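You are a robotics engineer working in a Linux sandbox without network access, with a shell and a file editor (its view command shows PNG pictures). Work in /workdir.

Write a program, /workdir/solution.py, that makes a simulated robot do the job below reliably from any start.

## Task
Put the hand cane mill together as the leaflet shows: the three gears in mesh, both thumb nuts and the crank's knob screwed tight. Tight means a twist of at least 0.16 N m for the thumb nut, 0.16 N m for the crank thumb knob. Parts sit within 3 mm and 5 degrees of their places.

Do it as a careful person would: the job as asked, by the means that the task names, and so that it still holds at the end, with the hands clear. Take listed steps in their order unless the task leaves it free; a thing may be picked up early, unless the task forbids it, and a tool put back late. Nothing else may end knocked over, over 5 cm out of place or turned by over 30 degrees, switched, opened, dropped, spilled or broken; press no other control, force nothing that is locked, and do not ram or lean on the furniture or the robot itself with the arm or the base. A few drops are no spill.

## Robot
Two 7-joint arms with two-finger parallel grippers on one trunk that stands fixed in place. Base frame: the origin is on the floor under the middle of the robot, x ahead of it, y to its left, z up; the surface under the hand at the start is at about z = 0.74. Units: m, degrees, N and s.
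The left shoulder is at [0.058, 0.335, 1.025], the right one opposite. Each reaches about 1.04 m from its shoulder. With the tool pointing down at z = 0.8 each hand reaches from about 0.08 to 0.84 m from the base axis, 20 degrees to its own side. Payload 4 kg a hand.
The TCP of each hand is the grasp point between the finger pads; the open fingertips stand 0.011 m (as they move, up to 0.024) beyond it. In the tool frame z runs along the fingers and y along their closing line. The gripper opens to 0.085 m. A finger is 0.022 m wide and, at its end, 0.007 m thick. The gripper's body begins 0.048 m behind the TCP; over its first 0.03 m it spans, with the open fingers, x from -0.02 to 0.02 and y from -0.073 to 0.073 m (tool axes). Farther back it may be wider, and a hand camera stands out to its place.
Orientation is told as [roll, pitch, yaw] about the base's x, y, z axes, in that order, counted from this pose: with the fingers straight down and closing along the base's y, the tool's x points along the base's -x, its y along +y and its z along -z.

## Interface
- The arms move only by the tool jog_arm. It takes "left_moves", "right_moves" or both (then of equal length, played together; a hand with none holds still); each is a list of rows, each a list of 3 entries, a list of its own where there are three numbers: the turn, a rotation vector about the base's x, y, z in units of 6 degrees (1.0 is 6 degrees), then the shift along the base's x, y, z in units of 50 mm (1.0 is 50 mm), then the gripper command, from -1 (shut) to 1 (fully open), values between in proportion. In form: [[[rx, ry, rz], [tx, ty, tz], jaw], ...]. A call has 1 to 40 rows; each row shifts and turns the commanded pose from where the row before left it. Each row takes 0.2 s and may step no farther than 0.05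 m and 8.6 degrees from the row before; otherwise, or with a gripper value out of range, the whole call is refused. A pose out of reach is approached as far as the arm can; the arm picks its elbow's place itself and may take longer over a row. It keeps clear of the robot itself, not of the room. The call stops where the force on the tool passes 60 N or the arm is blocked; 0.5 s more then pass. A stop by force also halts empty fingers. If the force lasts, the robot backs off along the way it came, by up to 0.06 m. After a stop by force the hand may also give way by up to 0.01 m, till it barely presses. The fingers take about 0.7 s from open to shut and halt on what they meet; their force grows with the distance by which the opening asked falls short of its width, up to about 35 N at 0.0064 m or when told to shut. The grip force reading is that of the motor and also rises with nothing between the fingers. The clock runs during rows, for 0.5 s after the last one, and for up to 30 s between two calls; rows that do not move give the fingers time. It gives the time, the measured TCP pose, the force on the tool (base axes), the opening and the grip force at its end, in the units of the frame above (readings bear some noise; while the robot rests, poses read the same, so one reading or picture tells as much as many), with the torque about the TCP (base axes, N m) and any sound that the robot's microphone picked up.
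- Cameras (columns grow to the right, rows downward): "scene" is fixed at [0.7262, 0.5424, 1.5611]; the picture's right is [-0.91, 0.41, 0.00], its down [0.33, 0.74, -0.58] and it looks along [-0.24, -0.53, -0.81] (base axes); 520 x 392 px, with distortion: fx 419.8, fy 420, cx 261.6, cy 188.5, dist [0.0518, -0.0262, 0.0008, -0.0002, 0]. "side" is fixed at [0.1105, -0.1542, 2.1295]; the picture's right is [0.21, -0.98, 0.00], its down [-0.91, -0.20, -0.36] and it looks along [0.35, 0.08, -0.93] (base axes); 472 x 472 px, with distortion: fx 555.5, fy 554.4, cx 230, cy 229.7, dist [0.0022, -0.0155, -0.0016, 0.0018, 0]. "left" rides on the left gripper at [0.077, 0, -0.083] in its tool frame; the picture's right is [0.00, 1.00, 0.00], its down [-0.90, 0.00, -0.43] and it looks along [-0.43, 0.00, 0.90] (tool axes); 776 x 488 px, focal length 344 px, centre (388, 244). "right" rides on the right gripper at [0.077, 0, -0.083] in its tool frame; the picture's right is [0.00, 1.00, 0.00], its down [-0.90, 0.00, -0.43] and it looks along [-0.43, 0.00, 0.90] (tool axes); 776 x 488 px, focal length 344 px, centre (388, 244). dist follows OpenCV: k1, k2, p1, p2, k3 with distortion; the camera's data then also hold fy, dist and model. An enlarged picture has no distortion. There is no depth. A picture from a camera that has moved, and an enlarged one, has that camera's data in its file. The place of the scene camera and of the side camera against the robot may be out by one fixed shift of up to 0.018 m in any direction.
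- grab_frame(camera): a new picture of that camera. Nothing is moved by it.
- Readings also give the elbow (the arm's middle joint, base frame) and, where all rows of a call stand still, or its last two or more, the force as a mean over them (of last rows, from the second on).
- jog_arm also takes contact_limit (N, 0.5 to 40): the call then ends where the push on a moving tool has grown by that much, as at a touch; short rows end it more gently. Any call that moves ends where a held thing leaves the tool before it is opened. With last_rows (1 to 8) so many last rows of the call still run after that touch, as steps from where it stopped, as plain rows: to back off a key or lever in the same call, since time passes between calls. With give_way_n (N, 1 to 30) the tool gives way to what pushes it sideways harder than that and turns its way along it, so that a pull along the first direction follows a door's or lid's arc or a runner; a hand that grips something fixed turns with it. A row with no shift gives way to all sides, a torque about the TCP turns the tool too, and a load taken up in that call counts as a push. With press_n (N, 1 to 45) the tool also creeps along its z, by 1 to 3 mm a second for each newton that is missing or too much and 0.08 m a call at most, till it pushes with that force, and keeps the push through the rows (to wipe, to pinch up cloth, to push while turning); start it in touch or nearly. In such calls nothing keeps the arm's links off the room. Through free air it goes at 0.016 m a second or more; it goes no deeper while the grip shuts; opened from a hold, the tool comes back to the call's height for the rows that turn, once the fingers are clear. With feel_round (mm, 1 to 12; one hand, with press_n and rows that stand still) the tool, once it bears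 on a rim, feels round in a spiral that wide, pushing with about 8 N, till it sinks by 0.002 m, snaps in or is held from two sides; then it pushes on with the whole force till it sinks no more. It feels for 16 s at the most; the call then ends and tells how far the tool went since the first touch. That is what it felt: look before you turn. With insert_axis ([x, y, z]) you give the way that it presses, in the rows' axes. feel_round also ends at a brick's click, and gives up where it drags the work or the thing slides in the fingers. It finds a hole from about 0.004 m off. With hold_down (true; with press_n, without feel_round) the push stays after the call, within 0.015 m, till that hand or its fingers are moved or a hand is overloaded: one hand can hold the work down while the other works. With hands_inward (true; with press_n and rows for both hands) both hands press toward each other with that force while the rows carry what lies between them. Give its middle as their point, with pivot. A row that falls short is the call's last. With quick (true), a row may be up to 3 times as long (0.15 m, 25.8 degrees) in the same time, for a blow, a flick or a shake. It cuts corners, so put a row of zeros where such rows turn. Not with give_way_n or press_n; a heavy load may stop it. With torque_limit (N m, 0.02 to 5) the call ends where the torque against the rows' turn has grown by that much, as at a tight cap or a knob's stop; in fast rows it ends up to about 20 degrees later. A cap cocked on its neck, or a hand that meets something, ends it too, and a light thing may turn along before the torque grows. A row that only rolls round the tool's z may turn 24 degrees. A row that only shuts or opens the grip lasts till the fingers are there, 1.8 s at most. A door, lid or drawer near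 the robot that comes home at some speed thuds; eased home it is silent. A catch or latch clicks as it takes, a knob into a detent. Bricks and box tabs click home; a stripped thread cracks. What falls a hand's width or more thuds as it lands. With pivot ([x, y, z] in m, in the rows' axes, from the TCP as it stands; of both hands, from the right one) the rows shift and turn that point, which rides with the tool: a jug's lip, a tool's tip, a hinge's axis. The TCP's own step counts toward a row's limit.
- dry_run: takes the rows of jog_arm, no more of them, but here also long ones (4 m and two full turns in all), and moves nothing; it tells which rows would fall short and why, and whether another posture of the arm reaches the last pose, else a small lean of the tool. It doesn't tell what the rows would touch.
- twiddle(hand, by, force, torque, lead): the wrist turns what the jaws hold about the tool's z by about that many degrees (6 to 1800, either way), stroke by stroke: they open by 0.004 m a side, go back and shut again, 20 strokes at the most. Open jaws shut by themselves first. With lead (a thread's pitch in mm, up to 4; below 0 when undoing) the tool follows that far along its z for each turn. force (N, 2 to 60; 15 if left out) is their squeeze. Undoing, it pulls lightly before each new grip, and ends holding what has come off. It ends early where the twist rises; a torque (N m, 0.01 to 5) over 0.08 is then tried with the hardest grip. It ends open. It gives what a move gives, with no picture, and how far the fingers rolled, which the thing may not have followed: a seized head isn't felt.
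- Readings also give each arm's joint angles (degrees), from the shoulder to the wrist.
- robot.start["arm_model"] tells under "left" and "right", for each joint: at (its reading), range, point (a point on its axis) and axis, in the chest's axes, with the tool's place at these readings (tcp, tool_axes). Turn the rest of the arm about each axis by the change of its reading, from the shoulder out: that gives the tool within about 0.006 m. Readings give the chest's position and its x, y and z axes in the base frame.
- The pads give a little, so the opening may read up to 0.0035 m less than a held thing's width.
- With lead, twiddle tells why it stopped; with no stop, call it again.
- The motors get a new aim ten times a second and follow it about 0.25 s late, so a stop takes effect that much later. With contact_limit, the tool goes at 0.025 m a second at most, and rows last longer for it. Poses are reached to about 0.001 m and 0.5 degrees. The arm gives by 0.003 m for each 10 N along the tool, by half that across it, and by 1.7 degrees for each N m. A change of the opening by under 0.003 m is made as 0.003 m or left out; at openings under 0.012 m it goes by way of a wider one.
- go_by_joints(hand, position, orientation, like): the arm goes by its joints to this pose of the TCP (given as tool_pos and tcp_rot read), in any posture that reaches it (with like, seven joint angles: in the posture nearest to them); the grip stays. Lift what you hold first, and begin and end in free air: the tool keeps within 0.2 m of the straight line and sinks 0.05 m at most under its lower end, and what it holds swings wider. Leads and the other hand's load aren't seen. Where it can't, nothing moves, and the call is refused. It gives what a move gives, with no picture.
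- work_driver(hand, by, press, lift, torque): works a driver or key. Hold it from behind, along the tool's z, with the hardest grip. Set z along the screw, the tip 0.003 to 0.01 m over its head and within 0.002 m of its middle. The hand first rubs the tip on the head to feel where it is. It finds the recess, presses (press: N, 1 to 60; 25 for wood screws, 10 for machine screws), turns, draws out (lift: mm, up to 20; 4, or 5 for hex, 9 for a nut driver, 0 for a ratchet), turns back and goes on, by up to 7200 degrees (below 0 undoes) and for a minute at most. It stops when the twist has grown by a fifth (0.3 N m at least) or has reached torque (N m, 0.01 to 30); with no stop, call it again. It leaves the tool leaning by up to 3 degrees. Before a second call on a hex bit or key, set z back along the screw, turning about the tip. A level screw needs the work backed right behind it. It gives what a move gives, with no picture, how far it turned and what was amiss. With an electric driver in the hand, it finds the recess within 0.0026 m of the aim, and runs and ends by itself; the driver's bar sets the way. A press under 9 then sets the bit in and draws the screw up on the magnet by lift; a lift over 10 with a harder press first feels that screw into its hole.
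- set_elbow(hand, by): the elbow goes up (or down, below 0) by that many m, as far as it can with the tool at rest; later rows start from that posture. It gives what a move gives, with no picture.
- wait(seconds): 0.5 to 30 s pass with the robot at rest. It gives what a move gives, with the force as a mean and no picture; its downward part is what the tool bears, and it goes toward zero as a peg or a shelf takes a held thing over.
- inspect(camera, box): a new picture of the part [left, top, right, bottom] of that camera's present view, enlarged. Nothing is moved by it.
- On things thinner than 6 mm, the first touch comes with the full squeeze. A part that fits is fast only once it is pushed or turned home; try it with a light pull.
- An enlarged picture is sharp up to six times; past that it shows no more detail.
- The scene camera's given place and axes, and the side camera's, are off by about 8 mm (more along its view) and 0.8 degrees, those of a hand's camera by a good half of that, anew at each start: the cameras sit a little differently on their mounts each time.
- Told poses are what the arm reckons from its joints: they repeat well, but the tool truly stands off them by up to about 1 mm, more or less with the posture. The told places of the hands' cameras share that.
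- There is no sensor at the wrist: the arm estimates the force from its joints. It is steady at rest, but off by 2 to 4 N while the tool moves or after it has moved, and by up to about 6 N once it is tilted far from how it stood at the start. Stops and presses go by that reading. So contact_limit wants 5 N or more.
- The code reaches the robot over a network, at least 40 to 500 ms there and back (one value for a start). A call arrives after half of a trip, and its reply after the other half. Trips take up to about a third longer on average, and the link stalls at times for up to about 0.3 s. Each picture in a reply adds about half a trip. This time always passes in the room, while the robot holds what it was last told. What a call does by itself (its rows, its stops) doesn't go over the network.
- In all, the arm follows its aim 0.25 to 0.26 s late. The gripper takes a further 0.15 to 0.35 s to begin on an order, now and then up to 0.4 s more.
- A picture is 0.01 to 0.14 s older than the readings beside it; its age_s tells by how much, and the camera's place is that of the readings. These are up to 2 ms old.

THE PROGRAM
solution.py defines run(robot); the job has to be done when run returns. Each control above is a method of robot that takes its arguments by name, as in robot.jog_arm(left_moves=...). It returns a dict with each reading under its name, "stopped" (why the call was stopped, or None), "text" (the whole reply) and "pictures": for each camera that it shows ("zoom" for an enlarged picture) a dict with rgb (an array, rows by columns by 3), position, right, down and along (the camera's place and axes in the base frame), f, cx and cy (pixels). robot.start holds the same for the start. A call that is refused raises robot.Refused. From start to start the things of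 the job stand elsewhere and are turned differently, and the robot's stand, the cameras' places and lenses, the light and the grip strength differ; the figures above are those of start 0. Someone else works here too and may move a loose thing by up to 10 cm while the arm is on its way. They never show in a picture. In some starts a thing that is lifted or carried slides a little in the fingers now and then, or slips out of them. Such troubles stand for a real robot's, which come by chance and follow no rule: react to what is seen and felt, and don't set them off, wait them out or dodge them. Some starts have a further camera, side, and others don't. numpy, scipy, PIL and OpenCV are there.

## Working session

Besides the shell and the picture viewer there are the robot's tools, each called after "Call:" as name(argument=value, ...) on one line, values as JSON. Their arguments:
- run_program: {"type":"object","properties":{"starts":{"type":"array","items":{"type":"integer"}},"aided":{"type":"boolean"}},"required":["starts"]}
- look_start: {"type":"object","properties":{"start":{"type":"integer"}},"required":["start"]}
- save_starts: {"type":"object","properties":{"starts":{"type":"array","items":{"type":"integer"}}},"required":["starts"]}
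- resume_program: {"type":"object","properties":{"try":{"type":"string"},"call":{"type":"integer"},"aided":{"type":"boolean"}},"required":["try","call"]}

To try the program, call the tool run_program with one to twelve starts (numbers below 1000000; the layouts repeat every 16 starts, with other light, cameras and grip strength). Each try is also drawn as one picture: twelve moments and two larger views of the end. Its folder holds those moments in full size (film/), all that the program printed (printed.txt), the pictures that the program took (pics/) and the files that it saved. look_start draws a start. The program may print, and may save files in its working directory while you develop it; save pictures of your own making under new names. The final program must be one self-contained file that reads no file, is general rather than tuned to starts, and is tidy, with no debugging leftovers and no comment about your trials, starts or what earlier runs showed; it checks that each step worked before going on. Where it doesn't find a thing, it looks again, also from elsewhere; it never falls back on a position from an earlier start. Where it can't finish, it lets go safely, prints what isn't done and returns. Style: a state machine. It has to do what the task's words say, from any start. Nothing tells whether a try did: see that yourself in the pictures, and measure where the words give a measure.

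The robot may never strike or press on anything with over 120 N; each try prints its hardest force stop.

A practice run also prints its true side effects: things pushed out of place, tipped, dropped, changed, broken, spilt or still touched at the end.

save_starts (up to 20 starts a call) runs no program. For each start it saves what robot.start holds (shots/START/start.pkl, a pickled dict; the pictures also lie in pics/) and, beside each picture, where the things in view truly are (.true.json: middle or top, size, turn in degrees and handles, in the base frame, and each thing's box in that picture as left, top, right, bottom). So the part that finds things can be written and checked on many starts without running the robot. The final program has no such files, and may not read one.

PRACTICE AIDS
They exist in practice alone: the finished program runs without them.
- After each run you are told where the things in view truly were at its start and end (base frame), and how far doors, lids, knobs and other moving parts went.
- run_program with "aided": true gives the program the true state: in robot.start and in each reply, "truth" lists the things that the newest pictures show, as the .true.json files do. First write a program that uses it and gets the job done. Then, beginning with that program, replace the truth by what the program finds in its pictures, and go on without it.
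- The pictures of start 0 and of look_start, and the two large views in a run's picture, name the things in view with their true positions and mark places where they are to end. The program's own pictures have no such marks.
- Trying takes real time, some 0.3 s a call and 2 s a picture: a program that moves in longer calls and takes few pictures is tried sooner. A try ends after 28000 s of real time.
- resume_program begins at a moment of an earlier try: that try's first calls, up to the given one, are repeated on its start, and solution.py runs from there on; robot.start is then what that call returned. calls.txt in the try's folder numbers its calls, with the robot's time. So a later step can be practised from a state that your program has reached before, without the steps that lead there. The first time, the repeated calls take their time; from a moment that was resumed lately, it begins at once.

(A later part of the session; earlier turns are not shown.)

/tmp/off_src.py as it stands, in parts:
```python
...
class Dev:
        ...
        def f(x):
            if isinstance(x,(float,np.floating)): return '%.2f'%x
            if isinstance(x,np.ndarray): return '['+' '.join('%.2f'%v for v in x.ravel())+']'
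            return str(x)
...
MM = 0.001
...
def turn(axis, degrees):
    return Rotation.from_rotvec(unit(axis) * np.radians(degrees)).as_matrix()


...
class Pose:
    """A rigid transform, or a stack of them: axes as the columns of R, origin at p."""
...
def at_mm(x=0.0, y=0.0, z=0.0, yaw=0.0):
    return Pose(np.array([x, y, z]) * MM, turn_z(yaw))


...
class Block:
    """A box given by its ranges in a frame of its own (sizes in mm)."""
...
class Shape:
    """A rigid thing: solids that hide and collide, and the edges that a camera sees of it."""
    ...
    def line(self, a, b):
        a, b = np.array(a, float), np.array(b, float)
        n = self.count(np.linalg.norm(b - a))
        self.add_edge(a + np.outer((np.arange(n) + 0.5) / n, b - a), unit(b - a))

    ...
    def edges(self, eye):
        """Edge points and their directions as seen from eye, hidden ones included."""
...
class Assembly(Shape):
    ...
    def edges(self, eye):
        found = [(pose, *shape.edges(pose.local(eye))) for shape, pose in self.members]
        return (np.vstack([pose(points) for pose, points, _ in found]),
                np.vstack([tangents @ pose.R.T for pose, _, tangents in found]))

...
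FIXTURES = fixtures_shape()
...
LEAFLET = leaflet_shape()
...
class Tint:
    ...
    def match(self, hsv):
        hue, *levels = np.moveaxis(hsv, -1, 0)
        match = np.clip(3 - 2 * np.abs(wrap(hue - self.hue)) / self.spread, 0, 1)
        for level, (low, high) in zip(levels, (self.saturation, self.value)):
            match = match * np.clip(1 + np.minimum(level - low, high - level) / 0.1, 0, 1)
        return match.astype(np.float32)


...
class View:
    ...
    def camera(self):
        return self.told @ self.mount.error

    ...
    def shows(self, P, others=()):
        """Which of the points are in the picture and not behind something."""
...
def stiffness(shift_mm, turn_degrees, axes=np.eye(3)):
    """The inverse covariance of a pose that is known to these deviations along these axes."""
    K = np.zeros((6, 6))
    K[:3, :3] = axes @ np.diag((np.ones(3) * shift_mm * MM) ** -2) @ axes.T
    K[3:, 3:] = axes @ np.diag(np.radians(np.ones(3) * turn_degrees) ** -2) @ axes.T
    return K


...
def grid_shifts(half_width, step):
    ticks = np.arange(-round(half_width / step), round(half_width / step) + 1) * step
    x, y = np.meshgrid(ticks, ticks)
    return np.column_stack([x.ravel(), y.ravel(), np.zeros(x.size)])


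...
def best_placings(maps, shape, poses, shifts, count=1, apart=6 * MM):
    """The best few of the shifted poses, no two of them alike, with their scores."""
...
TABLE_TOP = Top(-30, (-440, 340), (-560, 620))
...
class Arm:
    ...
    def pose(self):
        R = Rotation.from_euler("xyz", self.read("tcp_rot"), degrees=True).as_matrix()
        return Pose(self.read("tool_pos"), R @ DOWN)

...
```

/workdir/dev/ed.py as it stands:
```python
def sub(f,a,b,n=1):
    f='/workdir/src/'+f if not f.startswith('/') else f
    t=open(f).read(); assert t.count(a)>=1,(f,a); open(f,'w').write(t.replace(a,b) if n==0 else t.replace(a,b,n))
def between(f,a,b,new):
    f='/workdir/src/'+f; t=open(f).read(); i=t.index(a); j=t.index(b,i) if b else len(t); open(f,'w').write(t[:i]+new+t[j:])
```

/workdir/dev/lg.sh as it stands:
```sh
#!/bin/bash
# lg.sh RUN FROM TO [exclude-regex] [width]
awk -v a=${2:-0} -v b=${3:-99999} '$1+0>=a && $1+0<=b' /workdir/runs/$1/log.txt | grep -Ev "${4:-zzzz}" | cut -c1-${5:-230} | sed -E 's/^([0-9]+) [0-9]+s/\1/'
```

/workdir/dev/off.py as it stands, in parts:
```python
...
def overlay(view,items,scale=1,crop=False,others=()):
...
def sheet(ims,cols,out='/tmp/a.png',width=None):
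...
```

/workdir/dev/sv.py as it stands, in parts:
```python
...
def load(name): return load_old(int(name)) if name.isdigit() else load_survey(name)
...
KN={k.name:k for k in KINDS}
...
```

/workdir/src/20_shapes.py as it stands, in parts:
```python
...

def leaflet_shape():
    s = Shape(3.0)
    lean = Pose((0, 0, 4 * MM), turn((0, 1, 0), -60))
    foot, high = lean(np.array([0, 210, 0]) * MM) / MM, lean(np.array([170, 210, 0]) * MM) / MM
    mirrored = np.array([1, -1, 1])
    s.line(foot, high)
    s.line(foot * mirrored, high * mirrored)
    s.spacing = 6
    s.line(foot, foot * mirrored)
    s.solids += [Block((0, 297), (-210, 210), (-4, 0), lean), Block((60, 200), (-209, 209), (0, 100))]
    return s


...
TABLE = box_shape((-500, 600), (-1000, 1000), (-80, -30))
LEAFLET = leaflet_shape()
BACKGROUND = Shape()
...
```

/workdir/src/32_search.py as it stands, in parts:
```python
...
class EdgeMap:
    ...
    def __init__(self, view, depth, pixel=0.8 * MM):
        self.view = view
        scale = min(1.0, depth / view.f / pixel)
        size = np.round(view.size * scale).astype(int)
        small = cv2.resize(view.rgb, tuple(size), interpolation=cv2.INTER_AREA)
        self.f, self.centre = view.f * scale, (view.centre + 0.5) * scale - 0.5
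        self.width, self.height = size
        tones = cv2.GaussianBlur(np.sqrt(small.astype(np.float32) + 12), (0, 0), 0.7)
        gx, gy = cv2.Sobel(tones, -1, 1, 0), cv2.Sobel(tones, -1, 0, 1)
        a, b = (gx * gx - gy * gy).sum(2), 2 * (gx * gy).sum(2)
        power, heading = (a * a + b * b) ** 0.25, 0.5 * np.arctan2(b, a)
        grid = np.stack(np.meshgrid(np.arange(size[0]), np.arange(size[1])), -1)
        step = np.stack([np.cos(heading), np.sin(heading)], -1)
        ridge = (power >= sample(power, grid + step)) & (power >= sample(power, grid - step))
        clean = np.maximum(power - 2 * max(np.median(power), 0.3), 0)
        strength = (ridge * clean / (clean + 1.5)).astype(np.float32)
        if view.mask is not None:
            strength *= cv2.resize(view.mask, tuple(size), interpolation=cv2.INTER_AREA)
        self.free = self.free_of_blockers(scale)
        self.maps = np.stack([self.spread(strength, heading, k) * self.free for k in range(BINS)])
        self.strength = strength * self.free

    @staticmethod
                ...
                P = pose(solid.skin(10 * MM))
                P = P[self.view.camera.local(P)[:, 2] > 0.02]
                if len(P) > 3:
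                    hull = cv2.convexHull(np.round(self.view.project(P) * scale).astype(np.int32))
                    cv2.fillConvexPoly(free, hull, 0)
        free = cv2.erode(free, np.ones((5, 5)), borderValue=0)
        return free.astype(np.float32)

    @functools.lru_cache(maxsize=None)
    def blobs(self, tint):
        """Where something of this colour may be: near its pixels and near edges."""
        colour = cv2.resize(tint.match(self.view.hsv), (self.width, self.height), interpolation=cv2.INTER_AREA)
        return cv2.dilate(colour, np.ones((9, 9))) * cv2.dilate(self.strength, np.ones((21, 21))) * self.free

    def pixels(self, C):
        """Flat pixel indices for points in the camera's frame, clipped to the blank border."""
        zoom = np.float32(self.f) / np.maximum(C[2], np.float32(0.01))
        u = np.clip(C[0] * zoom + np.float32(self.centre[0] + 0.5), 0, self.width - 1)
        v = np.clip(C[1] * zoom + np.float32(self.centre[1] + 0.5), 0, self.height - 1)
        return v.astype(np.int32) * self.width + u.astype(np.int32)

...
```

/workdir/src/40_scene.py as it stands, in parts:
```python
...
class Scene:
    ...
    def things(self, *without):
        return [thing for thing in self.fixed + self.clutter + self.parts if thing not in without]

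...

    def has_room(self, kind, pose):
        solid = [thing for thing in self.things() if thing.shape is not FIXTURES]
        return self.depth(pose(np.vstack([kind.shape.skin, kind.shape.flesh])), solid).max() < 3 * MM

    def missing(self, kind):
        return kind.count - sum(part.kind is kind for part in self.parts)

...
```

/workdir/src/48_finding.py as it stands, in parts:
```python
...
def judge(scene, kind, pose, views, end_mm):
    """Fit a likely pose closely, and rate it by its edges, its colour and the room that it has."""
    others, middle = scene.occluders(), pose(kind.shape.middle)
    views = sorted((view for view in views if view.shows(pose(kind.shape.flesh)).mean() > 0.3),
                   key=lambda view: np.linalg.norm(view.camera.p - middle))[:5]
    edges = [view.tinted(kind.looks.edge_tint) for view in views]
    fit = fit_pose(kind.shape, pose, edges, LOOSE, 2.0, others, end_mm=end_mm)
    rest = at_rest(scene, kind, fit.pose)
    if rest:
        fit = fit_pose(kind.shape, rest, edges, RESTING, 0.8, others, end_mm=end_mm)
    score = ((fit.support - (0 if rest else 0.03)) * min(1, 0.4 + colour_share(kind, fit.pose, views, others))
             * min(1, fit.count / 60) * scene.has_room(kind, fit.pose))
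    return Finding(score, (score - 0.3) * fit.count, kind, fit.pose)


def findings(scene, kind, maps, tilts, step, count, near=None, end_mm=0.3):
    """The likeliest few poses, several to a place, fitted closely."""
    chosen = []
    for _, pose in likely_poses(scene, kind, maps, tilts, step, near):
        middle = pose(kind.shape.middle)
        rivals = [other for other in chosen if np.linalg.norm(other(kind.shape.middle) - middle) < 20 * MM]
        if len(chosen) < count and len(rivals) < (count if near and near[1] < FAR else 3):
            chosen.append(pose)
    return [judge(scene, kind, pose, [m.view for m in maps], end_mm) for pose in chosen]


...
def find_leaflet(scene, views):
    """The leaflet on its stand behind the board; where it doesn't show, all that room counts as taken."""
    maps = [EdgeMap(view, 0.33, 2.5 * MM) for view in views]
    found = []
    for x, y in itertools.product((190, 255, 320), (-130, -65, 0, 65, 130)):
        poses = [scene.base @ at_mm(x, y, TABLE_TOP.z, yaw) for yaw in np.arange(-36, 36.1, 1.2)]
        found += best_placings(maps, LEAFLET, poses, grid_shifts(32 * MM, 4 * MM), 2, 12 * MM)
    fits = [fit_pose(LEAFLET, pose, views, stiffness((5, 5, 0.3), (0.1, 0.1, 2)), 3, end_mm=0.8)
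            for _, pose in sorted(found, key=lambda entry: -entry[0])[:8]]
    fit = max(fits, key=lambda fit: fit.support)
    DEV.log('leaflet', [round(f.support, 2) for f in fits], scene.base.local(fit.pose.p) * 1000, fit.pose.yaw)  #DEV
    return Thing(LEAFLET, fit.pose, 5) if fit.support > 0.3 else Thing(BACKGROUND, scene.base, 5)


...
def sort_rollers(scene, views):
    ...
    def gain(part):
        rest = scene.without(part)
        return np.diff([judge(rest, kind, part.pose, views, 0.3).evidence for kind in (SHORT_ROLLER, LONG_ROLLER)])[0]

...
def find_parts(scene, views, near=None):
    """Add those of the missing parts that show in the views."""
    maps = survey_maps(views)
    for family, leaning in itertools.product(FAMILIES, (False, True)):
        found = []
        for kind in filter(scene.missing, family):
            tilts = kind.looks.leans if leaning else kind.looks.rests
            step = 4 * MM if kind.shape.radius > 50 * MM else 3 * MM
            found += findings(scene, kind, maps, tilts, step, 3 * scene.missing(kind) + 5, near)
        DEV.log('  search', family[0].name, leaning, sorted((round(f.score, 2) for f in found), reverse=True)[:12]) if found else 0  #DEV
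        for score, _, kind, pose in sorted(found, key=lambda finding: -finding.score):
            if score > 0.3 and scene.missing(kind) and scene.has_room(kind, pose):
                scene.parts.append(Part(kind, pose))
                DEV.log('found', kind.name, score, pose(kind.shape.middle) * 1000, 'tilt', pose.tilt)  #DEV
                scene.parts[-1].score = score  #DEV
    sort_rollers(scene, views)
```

```bash
cd /workdir/dev; python3 - <<'E'
from ed import *
between('32_search.py','    @functools.lru_cache(maxsize=None)\n    def blobs','    def pixels','''    def blobs(self, tint):
        """Where something of this colour may be: near its pixels and near edges."""
        if tint not in self.coloured:
            colour = cv2.resize(tint.match(self.view.hsv), (self.width, self.height), interpolation=cv2.INTER_AREA)
            self.coloured[tint] = cv2.dilate(colour, np.ones((9, 9))) * self.busy
        return self.coloured[tint]

''')
sub('32_search.py','self.strength = strength * self.free\n','self.busy, self.coloured = cv2.dilate(strength * self.free, np.ones((21, 21))) * self.free, {}\n')
between('40_scene.py','    def has_room','    def missing','''    def has_room(self, kind, pose):
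        solid = [thing for thing in self.things() if thing.shape is not FIXTURES]
        depth = self.depth(pose(np.vstack([kind.shape.middle, kind.shape.skin, kind.shape.flesh])), solid)
        return depth[0] < 0 and depth.max() < 4 * MM

''')
E
cat > t34.py <<'E'
from sv import *
ims=[]
for name,idx in (('1',(6,7,8,13,14)),('12',(7,8,13))):
    V,b,T=load(name); F,C=pickle.load(open(f'/tmp/found_{name}.pkl','rb'))
    L=b@at_mm(300,0,50); V.sort(key=lambda v:np.linalg.norm(v.camera.p-L.p))
    for v in V[:4 if name=='1' else 2]: ims.append(overlay(v,[(KN[n].shape,Pose(p,R)) for n,p,R in F if n=='mill crank']+[(LEAFLET,Pose(*C[0][:2]))]))
sheet(ims,3,width=1700)
E
python3 t34.py
```

```text
(no output)
```

View /tmp/a.png

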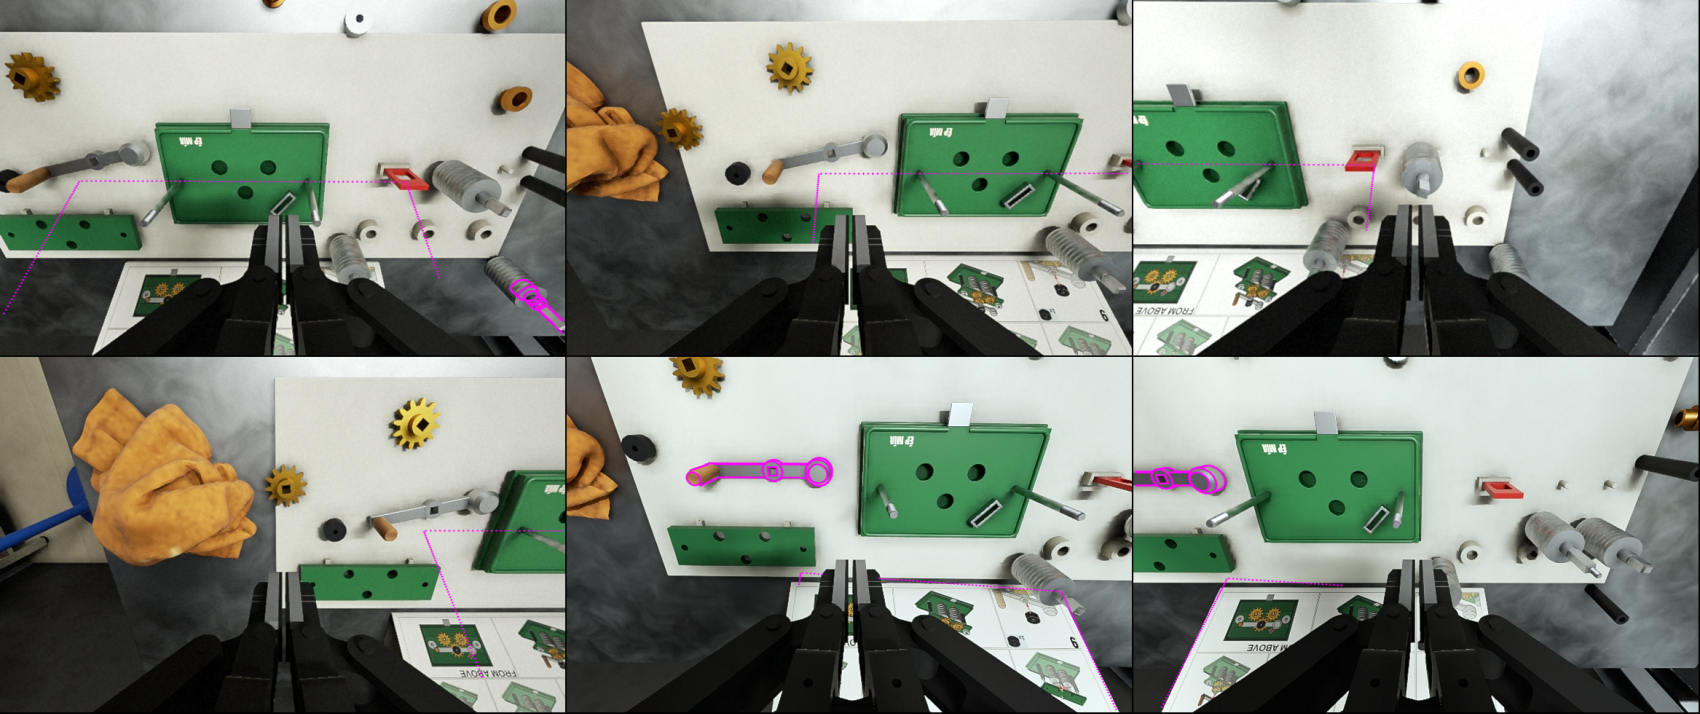

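```bash
cd /workdir/dev; python3 - <<'E'
from ed import *
between('20_shapes.py','def leaflet_shape','BASE = ','''def leaflet_shape(*sides):
    """The leaflet on its stand, with the edges of its lower corners on the given sides."""
    s = Shape(3.0)
    lean = Pose((0, 0, 4 * MM), turn((0, 1, 0), -60))
    for side in sides:
        corner, *ends = lean(np.array([(0, 210, 0), (0, 90, 0), (130, 210, 0)]) * [1, side, 1] * MM) / MM
        for end in ends:
            s.line(corner, end)
    s.solids += [Block((0, 297), (-210, 210), (-4, 0), lean), Block((60, 200), (-209, 209), (0, 100))]
    return s


''')
sub('20_shapes.py','LEAFLET = leaflet_shape()','LEAFLET, LEAFLET_CORNERS = leaflet_shape(-1, 1), (leaflet_shape(-1), leaflet_shape(1))')
sub('48_finding.py','''    for x, y in itertools.product((190, 255, 320), (-130, -65, 0, 65, 130)):
        poses = [scene.base @ at_mm(x, y, TABLE_TOP.z, yaw) for yaw in np.arange(-36, 36.1, 1.2)]
        found += best_placings(maps, LEAFLET, poses, grid_shifts(32 * MM, 4 * MM), 2, 12 * MM)
''','''    for corner, x, y in itertools.product(LEAFLET_CORNERS, (188, 252, 316), range(-128, 129, 64)):
        poses = [scene.base @ at_mm(x, y, TABLE_TOP.z, yaw) for yaw in range(-36, 37, 2)]
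        found += best_placings(maps, corner, poses, grid_shifts(32 * MM, 4 * MM), 3, 12 * MM)
''')
sub('48_finding.py','''stiffness((5, 5, 0.3), (0.1, 0.1, 2)), 3, end_mm=0.8)
            for _, pose in sorted(found, key=lambda entry: -entry[0])[:8]]''','''stiffness((5, 5, 0.3), (0.1, 0.1, 2)), 5, end_mm=0.8)
            for _, pose in sorted(found, key=lambda entry: -entry[0])[:16]]''')
sub('48_finding.py','[round(f.support, 2) for f in fits]','fit.support')
sub('48_finding.py','if fit.support > 0.3 else','if fit.support > 0.45 else')
sub('48_finding.py','''* min(1, fit.count / 60) * scene.has_room(kind, fit.pose))''','''* min(1, 0.4 + 0.3 * sum(view.shows(fit.pose(kind.shape.flesh), others).mean() for view in views))
             * min(1, fit.count / 60) * scene.has_room(kind, fit.pose))''')
sub('48_finding.py','near=None, end_mm=0.3)','near=None, end_mm=0.5)')
sub('48_finding.py','views, 0.3).evidence','views, 0.5).evidence')
sub('48_finding.py','if score > 0.3 and','if score > 0.27 and')
E
export OMP_NUM_THREADS=1 OPENBLAS_NUM_THREADS=1; (python3 t32.py 1 3 6 010_start0 011_start4 > /tmp/o1 2>&1 &  python3 t32.py 7 12 14 011_start8 011_start15 > /tmp/o2 2>&1; wait); cat /tmp/o1 /tmp/o2 | sed 's/; cloth.*//'
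```

```text
1 83s roller/0 t0 d4 s0.32 | bush/180 t180 d2 s0.54 | nut/13 t14 d2 s0.50 | knob [ 736. -449.  756.] t0 s0.73 
     leaflet 0.74 [160.37 1.32 -28.49] 0.14 
Traceback (most recent call last):
  File "/workdir/dev/t32.py", line 5, in <module>
    sc.clutter=[find_leaflet(sc,V)]+find_cloths(sc,V); find_parts(sc,V)
                ~~~~~~~~~~~~^^^^^^
  File "/tmp/off_src.py", line 1888, in find_leaflet
    found += best_placings(maps, corner, poses, grid_shifts(32 * MM, 4 * MM), 3, 12 * MM)
             ~~~~~~~~~~~~~^^^^^^^^^^^^^^^^^^^^^^^^^^^^^^^^^^^^^^^^^^^^^^^^^^^^^^^^^^^^^^^
  File "/tmp/off_src.py", line 966, in best_placings
    score = np.vstack([joint_score(maps, shape, poses[k:k + chunk], shifts)
                       ~~~~~~~~~~~^^^^^^^^^^^^^^^^^^^^^^^^^^^^^^^^^^^^^^^^^
  File "/tmp/off_src.py", line 954, in joint_score
    score, share = edge_map.score(shape, poses, shifts)
                   ~~~~~~~~~~~~~~^^^^^^^^^^^^^^^^^^^^^^
  File "/tmp/off_src.py", line 915, in score
    outlines = [outline(shape, pose.local(camera.p)) for pose in poses]
                ~~~~~~~^^^^^^^^^^^^^^^^^^^^^^^^^^^^^
  File "/tmp/off_src.py", line 931, in outline
    return outline_from(shape, *key)
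  File "/tmp/off_src.py", line 939, in outline_from
    chosen = np.flatnonzero(seen)[np.linspace(0, seen.sum() - 1, 64).astype(int)]
             ~~~~~~~~~~~~~~~~~~~~^^^^^^^^^^^^^^^^^^^^^^^^^^^^^^^^^^^^^^^^^^^^^^^^
IndexError: index 0 is out of bounds for axis 0 with size 0
Traceback (most recent call last):
  File "/workdir/dev/t32.py", line 5, in <module>
    sc.clutter=[find_leaflet(sc,V)]+find_cloths(sc,V); find_parts(sc,V)
                ~~~~~~~~~~~~^^^^^^
  File "/tmp/off_src.py", line 1888, in find_leaflet
    found += best_placings(maps, corner, poses, grid_shifts(32 * MM, 4 * MM), 3, 12 * MM)
             ~~~~~~~~~~~~~^^^^^^^^^^^^^^^^^^^^^^^^^^^^^^^^^^^^^^^^^^^^^^^^^^^^^^^^^^^^^^^
  File "/tmp/off_src.py", line 966, in best_placings
    score = np.vstack([joint_score(maps, shape, poses[k:k + chunk], shifts)
                       ~~~~~~~~~~~^^^^^^^^^^^^^^^^^^^^^^^^^^^^^^^^^^^^^^^^^
  File "/tmp/off_src.py", line 954, in joint_score
    score, share = edge_map.score(shape, poses, shifts)
                   ~~~~~~~~~~~~~~^^^^^^^^^^^^^^^^^^^^^^
  File "/tmp/off_src.py", line 915, in score
    outlines = [outline(shape, pose.local(camera.p)) for pose in poses]
                ~~~~~~~^^^^^^^^^^^^^^^^^^^^^^^^^^^^^
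  File "/tmp/off_src.py", line 931, in outline
    return outline_from(shape, *key)
  File "/tmp/off_src.py", line 939, in outline_from
    chosen = np.flatnonzero(seen)[np.linspace(0, seen.sum() - 1, 64).astype(int)]
             ~~~~~~~~~~~~~~~~~~~~^^^^^^^^^^^^^^^^^^^^^^^^^^^^^^^^^^^^^^^^^^^^^^^^
IndexError: index 0 is out of bounds for axis 0 with size 0
```

```bash
cd /workdir; dev/lg.sh 016_start15 495 600 'held same|refit|==' 330 | tail -22;  dev/lg.sh 016_start15 300 330 'held same|refit|==' 250 | grep -E 'twiddle|screwed|snug|down'
```

```text
495 placing 17.81 0.00
501 steady False 30.80 [0.00 -0.98 -0.17] [-0.00 0.17 -0.98] [1.10 -1.80 0.70]
501 placing 17.81 0.00
504 mill 0.53 [0.81 0.68 -0.48]
508 down False left 6.11 xy [0.06 0.02] force [0.00 -0.30 7.20]
509    text twiddle fingers rolled: 790.0 | strokes: 5
509 screwed False 6.32
510    text twiddle fingers rolled: 720.0 | strokes: 5
510 screwed False 5.21
511    text twiddle fingers rolled: 720.0 | strokes: 5
511 screwed False 3.71
512    text twiddle fingers rolled: 95.0 | strokes: 3 | stopped: the twist at the wrist rose to the torque asked for
512 screwed True 4.00
513    text twiddle fingers rolled: 1.0 | strokes: 2 | stopped: the twist at the wrist rose to the torque asked for
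513 screwed True 4.00
514    text twiddle fingers rolled: 1.0 | strokes: 2 | stopped: the twist at the wrist rose to the torque asked for
514 screwed True 4.00
514 TROUBLE the crank thumb knob won't get tight
304 down True left 7.40 xy [-0.65 0.37] force [1.20 1.00 1.90]
305    text twiddle fingers rolled: 890.0 | strokes: 6
305 screwed False 4.80
306    text twiddle fingers rolled: 900.0 | strokes: 6
306 screwed False 1.81
307    text twiddle fingers rolled: 476.0 | strokes: 5 | stopped: the twist at the wrist rose to the torque asked for
307 screwed True 1.11
321 snug [0.23 -0.06 0.07 -0.16 0.18] -0.09
322    text twiddle fingers rolled: 1.0 | strokes: 2 | stopped: the twist at the wrist rose to the torque asked for
322 screwed True 1.30
```

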